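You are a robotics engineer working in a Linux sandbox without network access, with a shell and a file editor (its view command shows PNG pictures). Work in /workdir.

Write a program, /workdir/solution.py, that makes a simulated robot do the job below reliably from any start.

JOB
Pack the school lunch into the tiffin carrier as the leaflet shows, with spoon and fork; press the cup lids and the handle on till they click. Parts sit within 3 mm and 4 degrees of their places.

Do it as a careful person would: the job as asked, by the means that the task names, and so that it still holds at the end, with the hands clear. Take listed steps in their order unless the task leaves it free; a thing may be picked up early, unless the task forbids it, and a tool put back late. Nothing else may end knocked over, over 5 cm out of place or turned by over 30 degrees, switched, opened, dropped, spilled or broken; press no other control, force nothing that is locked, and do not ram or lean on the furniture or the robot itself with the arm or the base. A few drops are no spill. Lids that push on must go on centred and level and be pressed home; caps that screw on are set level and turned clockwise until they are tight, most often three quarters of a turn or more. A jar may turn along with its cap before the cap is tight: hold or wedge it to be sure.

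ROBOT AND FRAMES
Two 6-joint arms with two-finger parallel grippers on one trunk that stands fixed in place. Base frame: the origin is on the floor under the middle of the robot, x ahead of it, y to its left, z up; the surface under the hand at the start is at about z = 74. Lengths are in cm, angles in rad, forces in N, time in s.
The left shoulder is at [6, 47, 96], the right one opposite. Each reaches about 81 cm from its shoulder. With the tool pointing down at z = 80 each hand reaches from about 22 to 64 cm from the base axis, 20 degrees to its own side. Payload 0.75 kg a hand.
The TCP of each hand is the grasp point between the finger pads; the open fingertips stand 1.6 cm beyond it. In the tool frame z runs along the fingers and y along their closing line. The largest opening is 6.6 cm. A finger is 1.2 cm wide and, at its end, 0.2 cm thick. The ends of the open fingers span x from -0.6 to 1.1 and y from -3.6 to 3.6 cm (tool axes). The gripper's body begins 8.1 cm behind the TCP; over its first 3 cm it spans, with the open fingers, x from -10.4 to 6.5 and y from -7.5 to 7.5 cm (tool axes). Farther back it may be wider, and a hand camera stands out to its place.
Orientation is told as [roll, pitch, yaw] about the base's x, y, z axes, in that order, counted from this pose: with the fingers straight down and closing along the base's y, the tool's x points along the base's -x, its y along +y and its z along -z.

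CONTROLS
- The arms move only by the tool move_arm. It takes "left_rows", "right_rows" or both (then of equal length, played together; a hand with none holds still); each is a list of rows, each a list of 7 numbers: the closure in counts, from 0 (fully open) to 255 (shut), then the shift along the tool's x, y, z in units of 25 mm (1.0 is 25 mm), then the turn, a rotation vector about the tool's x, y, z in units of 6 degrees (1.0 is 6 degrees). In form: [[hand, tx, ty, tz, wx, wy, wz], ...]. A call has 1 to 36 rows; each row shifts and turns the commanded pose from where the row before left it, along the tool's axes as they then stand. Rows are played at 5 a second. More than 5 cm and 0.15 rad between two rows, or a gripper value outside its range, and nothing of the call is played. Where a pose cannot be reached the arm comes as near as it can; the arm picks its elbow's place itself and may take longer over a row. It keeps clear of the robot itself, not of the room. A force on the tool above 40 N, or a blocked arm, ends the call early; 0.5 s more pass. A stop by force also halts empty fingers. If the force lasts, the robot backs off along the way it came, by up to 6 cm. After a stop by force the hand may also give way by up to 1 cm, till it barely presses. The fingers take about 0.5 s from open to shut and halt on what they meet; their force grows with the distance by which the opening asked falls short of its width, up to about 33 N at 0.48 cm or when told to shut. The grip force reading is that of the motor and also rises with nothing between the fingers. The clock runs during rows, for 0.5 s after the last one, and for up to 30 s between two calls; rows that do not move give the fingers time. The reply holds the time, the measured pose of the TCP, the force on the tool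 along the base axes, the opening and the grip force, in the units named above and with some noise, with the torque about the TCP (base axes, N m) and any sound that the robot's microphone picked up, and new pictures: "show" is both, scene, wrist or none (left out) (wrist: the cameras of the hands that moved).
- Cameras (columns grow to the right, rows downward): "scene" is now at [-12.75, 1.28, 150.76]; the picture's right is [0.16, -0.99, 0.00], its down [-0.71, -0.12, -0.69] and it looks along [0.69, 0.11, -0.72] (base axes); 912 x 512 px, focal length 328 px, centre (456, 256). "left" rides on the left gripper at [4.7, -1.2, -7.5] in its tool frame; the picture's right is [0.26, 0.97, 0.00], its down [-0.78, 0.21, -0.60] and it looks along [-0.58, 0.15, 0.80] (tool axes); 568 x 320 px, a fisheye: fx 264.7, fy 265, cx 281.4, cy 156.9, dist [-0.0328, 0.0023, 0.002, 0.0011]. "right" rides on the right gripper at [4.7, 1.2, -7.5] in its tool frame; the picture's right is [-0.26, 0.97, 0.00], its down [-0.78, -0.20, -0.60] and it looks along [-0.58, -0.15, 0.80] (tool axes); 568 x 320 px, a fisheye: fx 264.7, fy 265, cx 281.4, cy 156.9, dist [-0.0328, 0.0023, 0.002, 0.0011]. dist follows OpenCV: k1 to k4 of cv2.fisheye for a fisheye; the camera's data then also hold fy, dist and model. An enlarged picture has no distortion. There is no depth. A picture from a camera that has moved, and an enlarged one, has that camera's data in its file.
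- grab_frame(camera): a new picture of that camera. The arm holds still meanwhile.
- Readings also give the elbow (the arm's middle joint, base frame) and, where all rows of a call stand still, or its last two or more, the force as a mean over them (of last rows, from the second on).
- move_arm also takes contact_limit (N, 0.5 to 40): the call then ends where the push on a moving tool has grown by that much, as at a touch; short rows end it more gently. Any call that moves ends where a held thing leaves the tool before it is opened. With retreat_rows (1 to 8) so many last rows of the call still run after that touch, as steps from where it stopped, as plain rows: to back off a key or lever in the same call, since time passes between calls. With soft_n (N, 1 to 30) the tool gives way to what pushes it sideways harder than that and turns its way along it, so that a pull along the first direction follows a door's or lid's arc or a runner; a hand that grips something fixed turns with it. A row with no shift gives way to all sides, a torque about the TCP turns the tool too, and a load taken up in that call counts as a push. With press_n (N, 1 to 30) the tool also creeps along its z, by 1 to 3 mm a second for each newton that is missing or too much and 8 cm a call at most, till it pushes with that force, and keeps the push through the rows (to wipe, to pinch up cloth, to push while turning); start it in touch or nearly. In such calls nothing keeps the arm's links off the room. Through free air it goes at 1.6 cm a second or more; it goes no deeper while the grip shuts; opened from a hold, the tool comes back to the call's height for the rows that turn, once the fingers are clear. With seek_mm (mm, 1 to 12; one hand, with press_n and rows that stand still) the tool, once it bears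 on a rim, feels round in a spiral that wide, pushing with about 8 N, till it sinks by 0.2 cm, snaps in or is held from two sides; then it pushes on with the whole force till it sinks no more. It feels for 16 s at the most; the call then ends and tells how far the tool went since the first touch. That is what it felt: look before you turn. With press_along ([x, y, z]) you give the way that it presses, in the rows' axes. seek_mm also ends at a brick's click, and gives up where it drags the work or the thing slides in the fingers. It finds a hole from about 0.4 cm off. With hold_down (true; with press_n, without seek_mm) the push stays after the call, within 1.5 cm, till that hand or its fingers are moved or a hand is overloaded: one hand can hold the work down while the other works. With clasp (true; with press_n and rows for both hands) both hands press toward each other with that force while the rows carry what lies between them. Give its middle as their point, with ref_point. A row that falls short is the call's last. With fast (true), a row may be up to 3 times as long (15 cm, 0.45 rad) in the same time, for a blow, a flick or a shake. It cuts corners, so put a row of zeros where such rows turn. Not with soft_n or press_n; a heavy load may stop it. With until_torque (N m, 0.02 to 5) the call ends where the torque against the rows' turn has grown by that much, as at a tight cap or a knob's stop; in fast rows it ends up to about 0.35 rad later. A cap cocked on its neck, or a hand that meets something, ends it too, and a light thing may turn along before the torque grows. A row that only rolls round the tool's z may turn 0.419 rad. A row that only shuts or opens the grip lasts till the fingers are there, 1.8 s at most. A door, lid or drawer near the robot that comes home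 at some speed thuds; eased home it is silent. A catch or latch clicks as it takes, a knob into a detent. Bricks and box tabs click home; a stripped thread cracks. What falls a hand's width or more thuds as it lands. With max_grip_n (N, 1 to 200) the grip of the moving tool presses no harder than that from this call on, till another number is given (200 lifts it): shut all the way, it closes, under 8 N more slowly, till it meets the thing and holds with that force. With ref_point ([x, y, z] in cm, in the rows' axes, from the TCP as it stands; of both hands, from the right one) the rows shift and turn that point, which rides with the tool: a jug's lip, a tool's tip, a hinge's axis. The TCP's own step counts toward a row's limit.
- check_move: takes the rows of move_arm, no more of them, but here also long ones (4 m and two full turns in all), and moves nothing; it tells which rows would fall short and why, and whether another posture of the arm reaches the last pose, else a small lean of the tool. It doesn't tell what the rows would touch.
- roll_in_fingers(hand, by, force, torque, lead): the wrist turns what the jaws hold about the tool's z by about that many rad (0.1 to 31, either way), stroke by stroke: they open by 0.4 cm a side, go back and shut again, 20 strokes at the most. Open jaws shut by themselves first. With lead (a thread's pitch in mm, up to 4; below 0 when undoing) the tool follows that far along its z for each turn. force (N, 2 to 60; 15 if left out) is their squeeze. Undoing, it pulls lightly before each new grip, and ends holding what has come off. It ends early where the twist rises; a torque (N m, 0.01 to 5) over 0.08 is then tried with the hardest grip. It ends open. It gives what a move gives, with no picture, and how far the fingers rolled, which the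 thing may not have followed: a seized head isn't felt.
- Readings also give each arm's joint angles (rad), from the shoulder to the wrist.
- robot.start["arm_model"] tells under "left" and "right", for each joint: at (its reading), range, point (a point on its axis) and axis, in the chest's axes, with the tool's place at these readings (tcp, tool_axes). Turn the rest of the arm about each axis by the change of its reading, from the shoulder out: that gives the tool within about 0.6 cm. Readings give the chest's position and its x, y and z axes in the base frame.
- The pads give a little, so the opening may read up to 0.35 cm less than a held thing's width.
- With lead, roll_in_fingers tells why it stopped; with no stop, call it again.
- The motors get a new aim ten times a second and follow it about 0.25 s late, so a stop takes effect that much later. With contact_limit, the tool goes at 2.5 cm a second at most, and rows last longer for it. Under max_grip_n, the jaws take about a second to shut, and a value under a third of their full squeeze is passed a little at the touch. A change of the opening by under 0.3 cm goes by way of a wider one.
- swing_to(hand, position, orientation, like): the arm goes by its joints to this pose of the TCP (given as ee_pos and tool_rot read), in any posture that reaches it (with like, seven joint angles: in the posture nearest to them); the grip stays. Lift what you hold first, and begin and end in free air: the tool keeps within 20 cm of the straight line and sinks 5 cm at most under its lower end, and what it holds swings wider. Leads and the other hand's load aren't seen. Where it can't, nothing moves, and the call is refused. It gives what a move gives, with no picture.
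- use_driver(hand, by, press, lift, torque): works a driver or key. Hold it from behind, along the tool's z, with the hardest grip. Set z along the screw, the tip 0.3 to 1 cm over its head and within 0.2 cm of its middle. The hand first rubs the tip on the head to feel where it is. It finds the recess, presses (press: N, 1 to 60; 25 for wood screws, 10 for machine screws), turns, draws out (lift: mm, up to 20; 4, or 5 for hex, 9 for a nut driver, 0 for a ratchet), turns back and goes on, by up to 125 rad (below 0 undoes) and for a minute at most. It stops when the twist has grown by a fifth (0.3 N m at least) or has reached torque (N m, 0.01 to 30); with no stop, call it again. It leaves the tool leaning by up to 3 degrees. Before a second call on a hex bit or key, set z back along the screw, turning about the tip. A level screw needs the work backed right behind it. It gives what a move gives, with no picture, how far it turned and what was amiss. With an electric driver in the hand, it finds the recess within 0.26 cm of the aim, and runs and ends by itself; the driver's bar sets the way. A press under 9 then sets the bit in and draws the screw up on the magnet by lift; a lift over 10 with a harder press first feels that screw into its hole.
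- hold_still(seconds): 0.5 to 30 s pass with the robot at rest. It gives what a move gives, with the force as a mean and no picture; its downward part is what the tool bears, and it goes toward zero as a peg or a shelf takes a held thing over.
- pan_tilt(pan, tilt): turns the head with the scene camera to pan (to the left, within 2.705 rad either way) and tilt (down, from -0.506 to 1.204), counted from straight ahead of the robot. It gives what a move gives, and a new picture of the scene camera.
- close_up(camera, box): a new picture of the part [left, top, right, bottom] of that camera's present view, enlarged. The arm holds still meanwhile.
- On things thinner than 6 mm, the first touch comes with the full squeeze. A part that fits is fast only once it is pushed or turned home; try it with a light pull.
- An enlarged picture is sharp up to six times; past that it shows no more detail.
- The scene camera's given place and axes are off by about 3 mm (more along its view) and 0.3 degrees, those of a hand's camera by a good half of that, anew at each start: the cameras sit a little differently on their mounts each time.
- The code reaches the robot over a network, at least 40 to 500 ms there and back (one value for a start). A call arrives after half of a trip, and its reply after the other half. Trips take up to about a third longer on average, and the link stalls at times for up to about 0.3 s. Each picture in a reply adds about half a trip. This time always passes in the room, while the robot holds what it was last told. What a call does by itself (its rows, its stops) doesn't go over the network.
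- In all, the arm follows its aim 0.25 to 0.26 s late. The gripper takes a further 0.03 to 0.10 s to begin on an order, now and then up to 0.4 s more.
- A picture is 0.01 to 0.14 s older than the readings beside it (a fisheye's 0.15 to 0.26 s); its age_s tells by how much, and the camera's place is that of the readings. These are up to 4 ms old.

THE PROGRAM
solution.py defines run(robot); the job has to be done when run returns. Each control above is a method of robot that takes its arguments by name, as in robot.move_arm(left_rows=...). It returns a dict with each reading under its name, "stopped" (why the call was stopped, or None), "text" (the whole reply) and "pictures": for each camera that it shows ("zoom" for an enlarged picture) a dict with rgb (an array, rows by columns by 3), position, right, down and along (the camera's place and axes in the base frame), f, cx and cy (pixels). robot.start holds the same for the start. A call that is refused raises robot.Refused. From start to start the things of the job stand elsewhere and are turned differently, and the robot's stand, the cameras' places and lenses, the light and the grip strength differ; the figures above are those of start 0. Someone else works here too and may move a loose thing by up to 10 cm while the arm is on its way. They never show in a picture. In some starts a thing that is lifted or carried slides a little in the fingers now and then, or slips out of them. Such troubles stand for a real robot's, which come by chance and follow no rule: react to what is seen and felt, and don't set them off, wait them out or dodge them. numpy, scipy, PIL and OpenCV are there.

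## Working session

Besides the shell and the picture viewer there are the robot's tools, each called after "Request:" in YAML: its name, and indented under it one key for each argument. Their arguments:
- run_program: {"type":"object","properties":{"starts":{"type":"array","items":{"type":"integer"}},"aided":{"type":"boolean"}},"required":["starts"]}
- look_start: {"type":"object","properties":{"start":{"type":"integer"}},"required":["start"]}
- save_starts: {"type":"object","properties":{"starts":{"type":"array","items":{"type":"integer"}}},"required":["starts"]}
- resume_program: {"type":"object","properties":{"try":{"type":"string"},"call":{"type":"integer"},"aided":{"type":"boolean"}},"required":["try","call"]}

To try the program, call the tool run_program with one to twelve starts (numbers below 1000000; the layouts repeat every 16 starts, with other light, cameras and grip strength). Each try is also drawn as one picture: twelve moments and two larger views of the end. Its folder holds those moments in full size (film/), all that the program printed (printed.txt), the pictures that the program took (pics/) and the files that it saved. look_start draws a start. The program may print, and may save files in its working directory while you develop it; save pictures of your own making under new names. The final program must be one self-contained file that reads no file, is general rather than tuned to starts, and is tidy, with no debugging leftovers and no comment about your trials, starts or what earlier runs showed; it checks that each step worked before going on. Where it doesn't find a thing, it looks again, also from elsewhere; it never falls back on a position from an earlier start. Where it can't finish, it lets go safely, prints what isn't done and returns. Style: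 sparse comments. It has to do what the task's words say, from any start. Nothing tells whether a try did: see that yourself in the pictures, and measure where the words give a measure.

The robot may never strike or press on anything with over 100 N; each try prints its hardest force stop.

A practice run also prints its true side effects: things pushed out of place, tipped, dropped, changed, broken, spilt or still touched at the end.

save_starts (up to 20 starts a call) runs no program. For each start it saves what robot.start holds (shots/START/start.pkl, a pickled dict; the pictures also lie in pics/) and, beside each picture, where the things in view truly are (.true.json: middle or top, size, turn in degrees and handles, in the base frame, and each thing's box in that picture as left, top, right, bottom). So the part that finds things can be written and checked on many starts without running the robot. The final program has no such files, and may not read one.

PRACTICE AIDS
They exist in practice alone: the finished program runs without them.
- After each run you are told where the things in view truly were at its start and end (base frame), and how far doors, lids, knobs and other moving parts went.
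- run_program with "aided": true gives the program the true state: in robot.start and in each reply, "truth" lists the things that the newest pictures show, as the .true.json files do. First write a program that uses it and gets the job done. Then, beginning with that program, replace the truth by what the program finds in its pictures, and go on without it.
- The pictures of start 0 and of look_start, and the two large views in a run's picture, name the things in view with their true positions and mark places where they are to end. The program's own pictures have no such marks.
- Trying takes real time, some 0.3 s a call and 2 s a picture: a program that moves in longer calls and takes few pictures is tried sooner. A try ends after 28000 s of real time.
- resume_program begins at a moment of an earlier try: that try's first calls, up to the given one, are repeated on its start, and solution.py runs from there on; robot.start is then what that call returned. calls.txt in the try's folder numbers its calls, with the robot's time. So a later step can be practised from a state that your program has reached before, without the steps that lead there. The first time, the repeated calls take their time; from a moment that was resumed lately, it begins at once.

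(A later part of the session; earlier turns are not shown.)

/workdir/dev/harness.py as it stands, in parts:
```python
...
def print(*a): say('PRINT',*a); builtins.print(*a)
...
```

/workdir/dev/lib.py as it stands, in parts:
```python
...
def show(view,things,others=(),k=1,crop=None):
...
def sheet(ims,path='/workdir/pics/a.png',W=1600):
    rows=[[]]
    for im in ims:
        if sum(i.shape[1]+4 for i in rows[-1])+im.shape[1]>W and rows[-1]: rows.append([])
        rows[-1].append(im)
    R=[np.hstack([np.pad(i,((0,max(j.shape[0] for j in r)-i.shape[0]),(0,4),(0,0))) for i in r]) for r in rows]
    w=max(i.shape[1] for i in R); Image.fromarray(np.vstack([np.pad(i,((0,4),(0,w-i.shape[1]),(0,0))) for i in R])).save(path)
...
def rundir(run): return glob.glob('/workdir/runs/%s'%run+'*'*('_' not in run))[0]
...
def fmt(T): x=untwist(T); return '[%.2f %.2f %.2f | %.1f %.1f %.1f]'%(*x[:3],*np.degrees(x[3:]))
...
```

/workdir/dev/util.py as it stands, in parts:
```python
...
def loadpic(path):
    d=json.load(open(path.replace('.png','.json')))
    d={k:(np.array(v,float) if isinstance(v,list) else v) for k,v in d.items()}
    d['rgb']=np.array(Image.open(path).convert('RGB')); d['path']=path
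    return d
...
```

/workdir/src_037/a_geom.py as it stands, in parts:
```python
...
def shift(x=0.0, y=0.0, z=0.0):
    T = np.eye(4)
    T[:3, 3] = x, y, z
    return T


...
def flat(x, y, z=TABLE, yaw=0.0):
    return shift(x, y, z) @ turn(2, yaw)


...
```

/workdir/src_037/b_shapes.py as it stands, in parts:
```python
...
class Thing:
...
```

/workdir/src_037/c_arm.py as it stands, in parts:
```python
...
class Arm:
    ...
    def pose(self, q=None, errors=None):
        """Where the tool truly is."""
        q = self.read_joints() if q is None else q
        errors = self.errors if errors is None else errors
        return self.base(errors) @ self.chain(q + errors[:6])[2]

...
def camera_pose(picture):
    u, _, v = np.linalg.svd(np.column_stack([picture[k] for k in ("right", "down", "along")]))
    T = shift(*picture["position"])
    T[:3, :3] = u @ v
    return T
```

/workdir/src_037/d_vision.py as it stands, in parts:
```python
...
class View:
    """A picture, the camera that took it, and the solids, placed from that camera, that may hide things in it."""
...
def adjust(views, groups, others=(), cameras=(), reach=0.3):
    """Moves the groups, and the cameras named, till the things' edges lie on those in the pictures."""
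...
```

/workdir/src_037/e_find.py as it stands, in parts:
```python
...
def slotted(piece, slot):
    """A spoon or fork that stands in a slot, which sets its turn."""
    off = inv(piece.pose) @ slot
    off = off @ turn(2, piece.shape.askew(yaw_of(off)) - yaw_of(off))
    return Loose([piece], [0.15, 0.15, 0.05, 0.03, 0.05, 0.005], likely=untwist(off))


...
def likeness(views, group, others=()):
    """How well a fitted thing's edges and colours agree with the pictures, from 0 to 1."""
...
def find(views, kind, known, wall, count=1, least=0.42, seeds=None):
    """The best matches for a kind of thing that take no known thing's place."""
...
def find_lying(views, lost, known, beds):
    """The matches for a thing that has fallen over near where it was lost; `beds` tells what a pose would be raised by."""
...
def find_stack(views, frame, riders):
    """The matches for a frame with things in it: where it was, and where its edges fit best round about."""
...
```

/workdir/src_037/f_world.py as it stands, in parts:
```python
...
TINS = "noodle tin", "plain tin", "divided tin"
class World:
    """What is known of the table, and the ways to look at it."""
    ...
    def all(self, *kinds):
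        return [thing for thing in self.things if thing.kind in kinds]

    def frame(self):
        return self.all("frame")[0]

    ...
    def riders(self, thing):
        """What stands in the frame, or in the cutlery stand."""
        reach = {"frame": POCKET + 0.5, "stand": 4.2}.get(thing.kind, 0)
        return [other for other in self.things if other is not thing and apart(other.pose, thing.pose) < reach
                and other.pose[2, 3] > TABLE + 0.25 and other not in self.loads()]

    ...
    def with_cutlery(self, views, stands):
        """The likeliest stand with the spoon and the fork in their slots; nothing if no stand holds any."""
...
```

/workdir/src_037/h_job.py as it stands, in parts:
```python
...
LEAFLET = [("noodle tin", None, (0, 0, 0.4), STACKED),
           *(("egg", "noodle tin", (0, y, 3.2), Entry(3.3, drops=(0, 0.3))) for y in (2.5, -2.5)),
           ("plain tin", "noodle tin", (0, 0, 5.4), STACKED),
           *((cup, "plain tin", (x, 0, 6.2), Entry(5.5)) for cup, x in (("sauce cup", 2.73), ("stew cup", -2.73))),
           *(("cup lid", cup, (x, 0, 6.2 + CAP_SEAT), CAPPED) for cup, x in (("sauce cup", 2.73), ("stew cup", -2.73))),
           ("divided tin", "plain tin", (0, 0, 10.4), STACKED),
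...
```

```bash
cd /workdir; cat dev/lib.py; grep -n "class Shape" -A75 src/b_shapes.py | head -150; grep -n "class Thing" -A30 src/b_shapes.py; grep -n '"lid"' src/b_shapes.py; grep -n "def lid" -A14 src/b_shapes.py
```

```text
import glob,sys,os,pickle,time,json
sys.path.insert(0,'/workdir/dev')
for _f in sorted(glob.glob('/workdir/src/*.py')): exec(compile(open(_f).read(),_f,'exec'))
from util import loadpic,truth,zooms
from PIL import Image
np.set_printoptions(linewidth=200,suppress=True,precision=2)
def show(view,things,others=(),k=1,crop=None):
    im=np.clip(cv2.cvtColor(view.hsv,cv2.COLOR_HSV2RGB)*255,0,255).astype(np.uint8); im=cv2.resize(im,None,fx=k,fy=k,interpolation=cv2.INTER_CUBIC)
    allp=[]
    for t in things:
        m=view.outline(t,[*things,*others])
        if len(m)==0: continue
        P,u,n=view.normals(t.pose,m); o,s=view.peaks(u,n,m[:,9:],3); ok=((s>.2)&(abs(o)<np.maximum(1.1,.06*view.f/view.depth(P))[:,None])).any(1); allp.append(u)
        for p,g in zip((u+.5)*k-.5,ok): im[int(p[1]+.5):int(p[1]+.5)+1+(k>1.9),int(p[0]+.5):int(p[0]+.5)+1+(k>1.9)]=(0,255,0) if g else (255,0,255)
    if crop and allp:
        u=np.vstack(allp)*k; a=np.maximum(u.min(0)-crop,0).astype(int); b=(u.max(0)+crop).astype(int); im=im[a[1]:b[1],a[0]:b[0]]
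    return im
def sheet(ims,path='/workdir/pics/a.png',W=1600):
    rows=[[]]
    for im in ims:
        if sum(i.shape[1]+4 for i in rows[-1])+im.shape[1]>W and rows[-1]: rows.append([])
        rows[-1].append(im)
    R=[np.hstack([np.pad(i,((0,max(j.shape[0] for j in r)-i.shape[0]),(0,4),(0,0))) for i in r]) for r in rows]
    w=max(i.shape[1] for i in R); Image.fromarray(np.vstack([np.pad(i,((0,4),(0,w-i.shape[1]),(0,0))) for i in R])).save(path)
KIND={'tiffin carrier frame':'frame','tiffin carrier lid':'lid','boiled egg half':'egg','sweet rice fritter':'fritter','tiffin spoon':'spoon','tiffin fork':'fork','carrier handle':'handle'}
def true_things(s):
    out=[]
    for t in truth(s):
        k=KIND.get(t['name'],t['name'])
        if k not in SHAPES: continue
        c=t['centre']; z=t['foot_top_z'][0] if t['tilt']<4 else c[2]-SHAPES[k].height/2
        out.append(Thing(k,flat(c[0],c[1],z,np.radians(t['yaw']))))
    return out
def Head(): return Camera([0.35, 0.35, 0.6, 0.006, 0.006, 0.006])
class FakeRobot:
    class Refused(Exception): pass
    def __init__(s,start): s.start=start
def restore(path):
    class U(pickle.Unpickler):
        def persistent_load(s,p):
            if p[0]=='solid': o=Solid.__new__(Solid); o.planes,o.corners=p[1:]; return o
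            return SHAPES[p[1]] if p[0]=='shape' else globals()[p[1]](*p[2]) if p[0]=='tuple' else globals()[p[1]]
    return U(open(path,'rb')).load()
def rundir(run): return glob.glob('/workdir/runs/%s'%run+'*'*('_' not in run))[0]
def ck(run,n): return restore(rundir(run)+'/ck_%s.pkl'%n)[0]
@functools.lru_cache(None)
def picfiles(run):
    log=pickle.load(open(rundir(run)+'/log.pkl','rb')); cs=[e[0] for e in log if e[1] in('close_up','grab_frame','pan_tilt')]
    fs=sorted(glob.glob(rundir(run)+'/pics/*.png'),key=lambda f:int(os.path.basename(f).split('_')[0])); return dict(zip(cs[::-1],fs[::-1]))
def picture(run,call):
    f=picfiles(run)[call]; p=loadpic(f); return straightened(p) if 'dist' in p else p
def fitcase(run,n):
    """views, groups and things just before the fit at call n"""
    d=restore(rundir(run)+'/f%04d.pkl'%n); d['views']=[View(picture(run,v['call']),v['owner'],v['state'],v['blockers']) for v in d['views']]; return d
def fmt(T): x=untwist(T); return '[%.2f %.2f %.2f | %.1f %.1f %.1f]'%(*x[:3],*np.degrees(x[3:]))
def draw_solid(im,view,solid,pose,k=1):
    for planes in solid.planes:
        P=solid.corners[np.abs((planes[:,:3]@solid.corners.T+planes[:,3:]).max(0))<2e-3]
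        cv2.polylines(im,[cv2.convexHull(np.int32((view.project(apply(pose,P))+.5)*k))],True,(0,255,255),1)
    return im
def plan_view(world,k=6,extra=()):
    im=np.full((70*k,135*k,3),255,np.uint8); px=lambda p:(int((90-p[1])*k),int((90-p[0])*k))
    for x in range(20,91,10): cv2.line(im,px((x,90)),px((x,-45)),(220,220,220)); cv2.putText(im,str(x),px((x,90)),0,.4,(0,0,0))
    for y in range(-40,91,10): cv2.line(im,px((90,y)),px((20,y)),(220,220,220)); cv2.putText(im,str(y),px((21,y)),0,.4,(0,0,0))
    c=world.clutter
    for p in c[np.argsort(c[:,2])]: h=min(1,(p[2]-74)/30); cv2.circle(im,px(p),k//2,(int(255*h),int(200*(1-h)),int(255*(1-h))),-1)
    for t in world.things:
        for p in t.dots(): cv2.circle(im,px(p),0,(0,0,0),-1)
    return im
def played(run,job,call,side='left'):
    """commanded tool poses (true frame) of a call, rebuilt backwards from its final reading"""
    log=pickle.load(open(rundir(run)+'/log.pkl','rb')); e=[e for e in log if e[0]==call][0]; arm=job.arms[side=='right']
    job.link.now=e[3]; T=arm.read_pose(); out=[]
    for row in e[2][side+'_rows'][::-1]:
        out.append(arm.solve(T)); T=T@inv(twist(np.array(row[1:])*np.repeat([2.5,np.radians(6)],3)))
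    return [arm.solve(T)]+out[::-1]
def logof(run): return pickle.load(open(rundir(run)+'/log.pkl','rb'))
def begin_views(run):
    n=min(int(f.split('_')[-1][:-4]) for f in glob.glob(rundir(run)+'/ck_*')); J=ck(run,n); W=J.world; V=[]; now=J.link.now
    for c,name,k,r in logof(run):
        if c>n: break
        if 'left_ee_pos' in r: J.link.now=r
        if name=='pan_tilt': pass
        elif name=='close_up' and not V: V.append(W.scene_view(picture(run,c)))
        elif name=='grab_frame':
            a=J.arms[k['camera']=='right']; V.append(View(picture(run,c),a,a.read_joints(),[(a.solid(pieces=3),inv(a.eye()))]))
    J.link.now=now
    return J,V
55:class Shape:
56-    """A part: convex pieces, dots on its surface, and the edges and round skins that show in pictures."""
57-
58-    def __init__(self, radius, height, turns, weight=0.3, floor=0.0):
59-        self.radius, self.height, self.turns, self.weight, self.floor = radius, height, turns, weight, floor
60-        self.pieces = []
61-        self.dots = np.zeros((0, 3))
62-        self.edges = np.zeros((0, 12))
63-        self.skins = np.zeros((0, 9))
64-
65-    def fill(self, corners, dots):
66-        self.pieces.append(corners)
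67-        self.dots = np.vstack([self.dots, dots])
68-
69-    def edge(self, points, along, out, tone):
70-        self.edges = np.vstack([self.edges, np.hstack(np.broadcast_arrays(points, unit(along), out, tone))])
71-
72-    def skin(self, points, normals, tone):
73-        self.skins = np.vstack([self.skins, np.hstack(np.broadcast_arrays(points, unit(normals), tone))])
74-
75-    def circle(self, r, z, tone=ANY, wide=None):
76-        points = ring(r, z, int(24 + 10 * r), wide)
77-        self.edge(points, np.roll(points, -1, 0) - np.roll(points, 1, 0), points * [1, 1, 0], tone)
78-
79-    def line(self, *corners, step=0.4):
80-        for a, b in zip(corners, corners[1:]):
81-            self.edge(segment(a, b, step), np.subtract(b, a), UP, ANY)
82-
83-    def oblong(self, x0, x1, y0, y1, z, step=0.25):
84-        self.line((x0, y0, z), (x1, y0, z), (x1, y1, z), (x0, y1, z), (x0, y0, z), step=step)
85-
86-    def block(self, *bounds, marked=(), step=0.5):
87-        corners = box(*bounds)
88-        pairs = [(a, b) for a, b in itertools.combinations(corners, 2) if (a != b).sum() == 1]
89-        self.fill(corners, np.vstack([corners] + [segment(a, b, 0.6) for a, b in pairs]))
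90-        for a, b in pairs:
91-            if np.argmax(a != b) in marked:
92-                self.line(a, b, step=step)
93-
94-    def drum(self, r, z0, z1, tone=None, at=np.eye(4)):
95-        levels = np.linspace(z0, z1, int((z1 - z0) / 1.2) + 2)
96-        dots = [ring(r, z, int(8 + r * (18 if z == z1 else 7))) for z in levels] + [ring(r / 2, z1, 12)]
97-        self.fill(apply(at, np.vstack([ring(r, z0), ring(r, z1)])), apply(at, np.vstack(dots)))
98-        if tone:
99-            points = np.vstack([ring(r, z, 90) for z in segment(z0 + 0.15, z1 - 0.15, 0.35)])
100-            self.skin(apply(at, points), points * [1, 1, 0] @ at[:3, :3].T, tone)
101-
102-    def rod(self, r, half, bevel, tone, at):
103-        """A drum with bevelled ends."""
104-        self.drum(r, bevel - half, half - bevel, tone, at)
105-        self.pieces[-1] = np.vstack([self.pieces[-1], *(apply(at, ring(r - bevel, z)) for z in (-half, half))])
106-        for side, tilt in itertools.product((-1, 1), np.arange(0.04, np.pi / 2, 0.08)):
107-            rim = ring(r, side * (half - bevel), 40) if tilt < np.pi / 4 else ring(r - bevel, side * half, 40)
108-            self.skin(apply(at, rim), ring(np.cos(tilt), side * np.sin(tilt), 40) @ at[:3, :3].T, tone)
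109-
110-    def ball(self, size, z, tone):
111-        def sphere(n):
112-            height, angle = np.linspace(-1, 1, 2 * n + 1)[1::2], np.arange(n) * 2.39996
113-            across = np.sqrt(1 - height ** 2)
114-            return np.column_stack([across * np.cos(angle), across * np.sin(angle), height])
115-        self.fill(sphere(20) * size + UP * z, sphere(90) * size + UP * z)
116-        self.skin(sphere(1500) * size + UP * z, sphere(1500) / size, tone)
117-
118-    def wall(self, r, z0, z1):
119-        self.drum(r, z0, z1)
120-        self.pieces.pop()
121-        self.dots = self.dots[:-12]
122-        rim = ring(r, 0)
123-        for pair in zip(rim, np.roll(rim, 1, 0)):
124-            self.pieces.append(np.array([p * k + UP * z for p in pair for k in (0.972, 1) for z in (z0, z1)]))
125-
126-    def take_in(self, other, pose):
127-        """Adds the pieces and edges of another part, which stands at this pose."""
128-        self.pieces = self.pieces + [apply(pose, piece) for piece in other.pieces]
129-        edges = other.edges
130-        self.edge(apply(pose, edges[:, :3]), edges[:, 3:6] @ pose[:3, :3].T, edges[:, 6:9] @ pose[:3, :3].T, edges[:, 9:])
273:class Thing:
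274-    def __init__(self, kind, pose):
275-        self.kind, self.pose = kind, pose
276-        self.shape = SHAPES[kind]
277-        self.packed = self.lost = self.clicked = False
278-        self.score = 1.0
279-
280-    def dots(self):
281-        return apply(self.pose, self.shape.dots)
282-
283-    def middle(self):
284-        return self.pose[:3, 3] + self.pose[:3, 2] * self.shape.height / 2
285-
286-    def lies(self):
287-        return lean_of(self.pose) > 1
247:              "lid": lid, "egg": egg, "fritter": fritter, "stew cup": cup_shape(), "sauce cup": cup_shape(),
```

```bash
cd /workdir; cat dev/harness.py | head -120
```

```text
# ================================================================ development harness
import json, os, pickle, time, traceback, sys, builtins
from PIL import Image
np.set_printoptions(linewidth=200, suppress=True, precision=2)
CFG = json.load(open('/workdir/dev/cfg.json'))
HANDY=CFG.get('handy',HANDY)
class D: n=0; t=0; pic=0; job=None; log=[]; truth={}; f=None; base=0; ck=0
def say(*a):
    D.f.write('%4d %6.1f ' % (D.n, D.t) + ' '.join(str(x) for x in a) + '\n'); D.f.flush()
def print(*a): say('PRINT',*a); builtins.print(*a)
class Rec:
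    def __init__(s, robot): s.r=robot; s.start=robot.start; s.Refused=robot.Refused
    def __getattr__(s, name):
        def f(**k):
            r=getattr(s.r,name)(**k); D.n+=1; D.t=r.get('t',D.t)
            D.log.append((D.n,name,k,{a:b for a,b in r.items() if a not in('pictures','truth')}))
            if r.get('truth'): D.truth=r['truth']
            odd=[l for l in r['text'].splitlines() if not l.startswith(('t:','left_','right_','chest','head pan','left joints','right joints')) and 'times; it has' not in l and l.strip() and l!='taken']
            if r.get('stopped') or odd: say('REPLY',name,r.get('stopped'),' / '.join(odd)[:400])
            return r
        return f
def fmt(T): x=untwist(T); return '[%.2f %.2f %.2f | %.1f %.1f %.1f]'%(*x[:3],*np.degrees(x[3:]))
def overlay(view,things,others,margin=45):
    im=np.clip(cv2.cvtColor(view.hsv,cv2.COLOR_HSV2RGB)*255,0,255).astype(np.uint8); allp=[]
    for t in things:
        m=view.outline(t,others)
        if len(m)==0: continue
        P,u,n=view.normals(t.pose,m); o,s=view.peaks(u,n,m[:,9:],3); ok=((s>.2)&(abs(o)<np.maximum(1.1,.06*view.f/view.depth(P))[:,None])).any(1); allp.append(u)
        for p,g in zip(u,ok): im[int(p[1]+.5),int(p[0]+.5):int(p[0]+.5)+2]=(0,255,0) if g else (255,0,255)
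    if allp and view.size[0]>900:
        u=np.vstack(allp); a=max(int(u[:,0].min())-margin,0); im=im[:,a:int(u[:,0].max())+margin]
    return np.pad(im,((0,max(0,512-im.shape[0])),(0,0),(0,0)))[:512]
def wrap_method(cls,name,before=None,after=None):
    old=getattr(cls,name)
    def new(self,*a,**k):
        c=before(self,*a,**k) if before else None
        r=old(self,*a,**k)
        if after: after(self,r,c,*a,**k)
        return r
    setattr(cls,name,new)
class P(pickle.Pickler):
    def persistent_id(s,o):
        if isinstance(o,Shape): return ('shape',[k for k,v in SHAPES.items() if v is o][0])
        if isinstance(o,Solid): return ('solid',o.planes,o.corners)
        if isinstance(o,(Grip,Entry)): return ('tuple',type(o).__name__,tuple(o))
        if isinstance(o,type) and o.__name__ in globals() and globals()[o.__name__] is o and o.__module__==Job.__module__: return ('cls',o.__name__)
def _prefit(w,arm,views,groups,*a,**k):
    if CFG.get('dump',1):
        P(open('f%04d.pkl'%D.n,'wb'),protocol=1).dump(dict(side=arm.side,views=[dict(call=v.call,state=v.state,blockers=v.blockers,owner=v.owner) for v in views],groups=groups,things=w.things,a=a,truth=D.truth,tool=arm.pose()))
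def _fit(w,r,c,arm,views,groups,*a,**k):
    D.pic+=1; name='f%04d'%D.n
    Image.fromarray(np.hstack([overlay(v,[t for g in groups for t in g.things],w.things) for v in views])).save(name+'.jpg',quality=88)
    G=groups if len(groups)<7 else [g for g in groups if g.count>=25 and (g.support<.45 or np.abs(g.errors[:2]).max()>.25)]
    say('  fit',name,'cam',fmt(twist(views[0].owner.errors)),*['%s %.2f/%d %s'%(g.things[0].kind,g.support,g.count,fmt(twist(g.errors))) for g in G])
wrap_method(World,'fit',_prefit,_fit)
wrap_method(View,'__init__',lambda v,*a,**k:setattr(v,'call',D.n))
def _settle(arm,r,n0,T,point=(0,0,0),**k):
    m=arm.miss(T,point); say('  settle',r,D.n-n0,'[%.2f %.2f %.2f | %.1f %.1f %.1f]'%(*m[:3],*np.degrees(m[3:])))
wrap_method(Arm,'settle',lambda *a,**k:D.n,_settle)
def _move(arm,r,c,T,*a,**k):
    m=arm.miss(T); say('  move z%.1f'%(T[2,3]-TABLE),'[%.2f %.2f %.2f | %.1f %.1f %.1f]'%(*m[:3],*np.degrees(m[3:])),'F',arm.reading('force'))
wrap_method(Arm,'move',None,_move)
wrap_method(Arm,'send',None,lambda arm,r,c,*a,**k:arm.push and say('  push',arm.push,arm.pose()[:3,3],'F',arm.reading('force'),'gap',arm.gap))
wrap_method(Arm,'shut',None,lambda arm,r,c,*a:say('  shut',arm.gap,arm.reading('finger_force')))
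wrap_method(Hands,'take',lambda j,arm,t,h,*a:say('TAKE',arm.side,t.kind,t.pose[:3,3],'lean %.0f w %.1f/%.1f'%(np.degrees(np.pi-lean_of(h.tool)),h.width,h.wide)),lambda j,r,c,arm,t,h,*a:say('  grip off',fmt(arm.grip@h.tool),'gap',arm.gap))
wrap_method(Hands,'put',lambda j,arm,p,w:say('PUT',arm.load.kind,p.pose[:3,3],'way %.2f'%w[0],w[1],w[2]))
wrap_method(Hands,'lower',None,lambda j,r,c,arm,p,w,ab,aside:say('  lower',r,aside))
def _drop(j,arm,p,w):
    k=arm.load.kind
    if k in CFG.get('drop',{}).get(D.lay,()) and k not in D.dropped and p.frame:
        D.dropped.append(k); goal=arm.joints(arm.carrying(p.way(*w)[0]),.12); route=Space(j.world,arm).route(goal,arm.gap,.6)[0]
        rng=np.random.default_rng(int(abs(p.pose[0,3])*1e4)); arm.way_out=[]; arm.follow(route[:max(1,int(len(route)*rng.uniform(.2,.6)))],3); arm.open(arm.gap+1.5); arm.send([],rest=5)
        say('DROP',k,arm.pose()[:3,3]); raise Slipped('dropped on purpose')
D.dropped=[]
wrap_method(Hands,'put',_drop)
def _inspect(j,r,c,arm,p):
    say('PLACED',p.kind,p.filled,'try',p.tries)
def _err(pl,r,c,t):
    if sys._getframe(2).f_code.co_name in('holds','lower') and sys._getframe(3).f_code.co_name!='inspect': say('  error',t.kind,(inv(pl.pose)@t.pose)[:3,3],'aside %.2f h %.2f lean %.1f yaw %.1f'%(*r[:2],*np.degrees(r[2:])))
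wrap_method(Place,'error',None,_err)
wrap_method(Job,'inspect',None,_inspect)
wrap_method(World,'find_again',lambda w,t,v:t.pose,lambda w,r,c,t,v:say('FIND',t.kind,r,c[:3,3],'->',t.pose[:3,3]))
TN={'tiffin carrier frame':'frame','tiffin carrier lid':'lid','boiled egg half':'egg','sweet rice fritter':'fritter','tiffin spoon':'spoon','tiffin fork':'fork','carrier handle':'handle'}
def tell_truth(job):
    if not D.truth: return
    T=D.truth; F=[t for t in T if 'frame' in t['name']]
    if not F: return
    f=job.world.frame(); F=F[0]; y0=yaw_of(f.pose); y=y0+wrap(np.radians(F['yaw'])-y0,np.pi); Q=inv(flat(*F['centre'][:2],TABLE,y)); o=['frame %s yaw %.1f tilt %.1f mine %s %.1f'%(F['centre'],F['yaw'],F['tilt'],f.pose[:2,3],np.degrees(y0))]
    T=sorted([t for t in T if t is not F and np.hypot(*apply(Q,t['centre'])[:2])<9],key=lambda t:-t['centre'][2])
    for t in T[:6]:
        o.append('%s %s z%s yaw %.0f tilt %.0f'%(TN.get(t['name'],t['name']),apply(Q,t['centre'])[:2],np.array(t['foot_top_z'])-TABLE,np.degrees(wrap(np.radians(t['yaw'])-y)),t['tilt']))
    say('TRUTH',' | '.join(o))
def checkpoint(job):
    tell_truth(job)
    rob,w=job.link.robot,job.world; job.link.robot=None; now=job.link.now; job.link.now={k:v for k,v in now.items() if k!='pictures'}
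    keep=w.whole.hsv,w.whole.lab,w.whole.filled; w.whole.hsv=w.whole.lab=w.whole.filled=None
    P(open('ck_%d.pkl'%D.n,'wb'),protocol=1).dump((job,D.n)); job.link.robot=rob; job.link.now=now; w.whole.hsv,w.whole.lab,w.whole.filled=keep
    pickle.dump(D.log,open('log.pkl','wb'))
    say('CHECKPOINT',D.n,'done',sum(p.filled for p in job.places),'cpu %.0f'%time.process_time(),time.strftime('%H:%M'),'MB',__import__('resource').getrusage(0).ru_maxrss//1024)
def restore(path):
    class U(pickle.Unpickler):
        def persistent_load(s,p):
            if p[0]=='solid': o=Solid.__new__(Solid); o.planes,o.corners=p[1:]; return o
            return SHAPES[p[1]] if p[0]=='shape' else globals()[p[1]](*p[2]) if p[0]=='tuple' else globals()[p[1]]
    return U(open(path,'rb')).load()
def _begin(j,r,c):
    for a in j.arms: say('calib',a.side,np.degrees(a.errors[:6]),a.errors[6:9],a.errors[12:15])
    say('wall %.1f'%j.world.wall,' '.join('%s(%.1f,%.1f,%.0f)'%(t.kind,*t.pose[:2,3],np.degrees(yaw_of(t.pose))) for t in j.world.things))
wrap_method(Job,'begin',None,_begin)
wrap_method(World,'survey',None,lambda w,r,c,v:(any(map(w.lacking,COUNTS)) or D.n<8) and say('survey lacking',[k for k in COUNTS if w.lacking(k)],'cpu %.0f'%time.process_time(),' '.join('%s %.2f'%(t.kind[:4],t.score) for t in w.things)))
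def run(robot):
    D.f=open('log.txt','w'); rec=Rec(robot); job=None; D.lay=str([t['centre'][0] for t in robot.start.get('truth',[]) if t['name']=='noodle tin'][:1])[1:-1]; say('lay',D.lay)
    try:
        try:
            if CFG.get('resume') and robot.start['t']>0:
                job,D.n=restore(CFG['resume']); job.link.robot=rec; job.link.now=robot.start
                if CFG.get('script'): exec(open(CFG['script']).read(),{**globals(),'job':job})
            else:
```

```bash
cd /workdir/dev; sed -n 120,150p harness.py; grep -n "lid\b" ../src/b_shapes.py; sed -n '/^def parts/,/^class Thing/p' ../src/b_shapes.py | head -90
cat > t130.py <<'E'
from lib import *
def world(run,pic,fx,fy,fyaw,kinds):
    W=World(None,[]); p=loadpic(rundir(run)+'/pics/%s_zoom.png'%pic); v=View(p,W.head,camera_pose(p)); W.wall=68
    F=Thing('frame',flat(fx,fy,yaw=np.radians(fyaw))); W.things=[F]
    for k,_,off,_ in LEAFLET:
        if k in kinds: t=Thing(k,F.pose@shift(*off)); t.packed=True; W.things.append(t)
    m=max(find_stack([v],F,W.riders(F)),key=lambda m:m.score); home=F.pose
    for t in W.things: t.pose=m.pose@inv(home)@t.pose
    print('frame',fmt(F.pose),m.score)
    return W,v
if __name__=='__main__':
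    W,v=world('038_start131',648,52.8,22.4,-91,TINS+('lid','handle','spoon','fork'))
    W.things+=find([v],'tray',W.things,68)+find([v],'stand',W.things,68)
    f=W.all('fork')[0]; f.lost=True; f.packed=False; known=[t for t in W.things if t is not f]
    for pic in (646,648,649):
        p=loadpic(rundir('038_start131')+'/pics/%s_zoom.png'%pic); v=View(p,W.head,camera_pose(p))
        piece=Thing('fork',f.pose); g=slotted(piece,piece.pose); adjust([v],[g],known,reach=.5); print('slot',g.support,g.count,likeness([v],g,known),fmt(inv(W.frame().pose)@piece.pose))
        L=find_lying([v],f,known,W.tray_rise); print([(fmt(m.pose),m.score) for m in L])
    ims=[show(v,L+[piece],known)]
    W,v=world('038_start134',500,53.7,23,-88,TINS)
    W.things+=find([v],'tray',W.things,68)+find([v],'handle',W.things,68); W.things+=W.with_cutlery([v],find([v],'stand',W.things,68,4,.25))
    L=find([v],'lid',W.things,68,3,.3); print([(fmt(m.pose),m.score) for m in L])
    sheet(ims+[show(v,L,W.things)],W=1900)
E
time python3 t130.py
```

```text
            else:
                job=Job(rec); job.begin()
                job.places=[p for p in job.places if p.kind not in CFG.get('skip',())]
                checkpoint(job)
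            while job.next_place() and job.places.index(job.next_place())<CFG.get('stop',99) and time.process_time()<CFG.get('cpu',1500):
                job.pack(job.next_place()); checkpoint(job)
        except (Trouble,GiveUp) as why: print('Stopping:',why)
        if CFG.get('stop',99)>90: job.finish()
        print('left:',[p.kind for p in job.places if not p.filled])
        if D.truth and CFG.get('skip'): say('ALL',' | '.join('%s %s t%.0f'%(TN.get(t['name'],t['name']),t['centre'],t['tilt']) for t in D.truth if TN.get(t['name']) in('spoon','fork','handle')))
        if D.truth: job.world.scene(apply(job.world.frame().pose,UP*10),3); tell_truth(job)
    except BaseException:
        say(traceback.format_exc()[-1500:]); builtins.print(traceback.format_exc()[-300:])
    pickle.dump(D.log,open('log.pkl','wb'))
32:class Solid:
138:        self.solid = Solid(self.pieces)
139:        self.corners = self.solid.corners[ConvexHull(self.solid.corners).vertices]
140:        self.hull = Solid([self.corners])
201:    lid = Shape(5.85, 2.8, 0, 0.8)
202:    lid.drum(5.85, 0, 0.9)
203:    lid.drum(3.0, 0.9, 1.3)
204:    lid.drum(1.3, 1.3, 2.8)
205:    lid.circle(5.85, 0.6)
206:    lid.circle(5.84, 0.9)
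207:    lid.circle(1.28, 2.8)
247:              "lid": lid, "egg": egg, "fritter": fritter, "stew cup": cup_shape(), "sauce cup": cup_shape(),
248:              "cup lid": cap_shape(0), "closed cup": closed, "handle": handle, "spoon": spoon, "fork": fork, "stand": stand, "tray": tray}
256:def hand_solid(sign, gap, pieces=None):
263:    return Solid([finger, finger * [1, -1, 1], rail,
268:UPPER_ARM = Solid([box(-9.5, 4.5, -5, 5, -31, 4.5)])
269:FOREARM = Solid([box(-4, 4, -4, 4, -31, 3), box(-4, 4, -6, 6, -33, -19)])
frame [52.41 23.12 74.00 | 0.0 -0.0 -91.4] 0.6090686274509803
slot 0.5857142857142857 70.0 0.5857142857142857 [7.61 0.01 8.50 | -0.1 1.3 0.1]
[('[72.81 18.45 74.13 | 66.3 71.1 -66.3]', np.float64(0.8666666666666667)), ('[73.59 5.18 74.12 | -71.3 67.9 71.3]', np.float64(0.9166666666666666)), ('[72.20 23.97 74.13 | 64.6 72.2 -64.6]', np.float64(0.6119045396800705))]
slot 0.5428571428571428 70.0 0.5428571428571428 [7.59 0.00 8.50 | -0.1 1.4 0.1]
[('[72.82 18.75 74.12 | 66.5 71.0 -66.5]', np.float64(0.9083333333333333)), ('[73.59 5.18 74.12 | -71.3 68.0 71.3]', np.float64(0.925)), ('[72.16 23.97 74.12 | 64.4 72.3 -64.4]', np.float64(0.6119045396800705))]
slot 0.5714285714285714 70.0 0.5714285714285714 [7.58 0.00 8.50 | -0.1 1.4 0.1]
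[('[72.82 18.75 74.12 | 66.5 71.0 -66.5]', np.float64(0.9083333333333333)), ('[73.59 5.18 74.12 | -71.3 67.9 71.3]', np.float64(0.925)), ('[72.15 23.97 74.12 | 64.4 72.3 -64.4]', np.float64(0.6119045396800705))]
frame [53.01 23.23 74.00 | -0.0 -0.0 -87.9] 0.7065592635212888
[('[75.45 12.31 74.00 | 0.0 0.0 -0.0]', np.float64(0.31499615975422424))]
real	0m15.048s
user	0m13.992s
sys	0m0.779s
```

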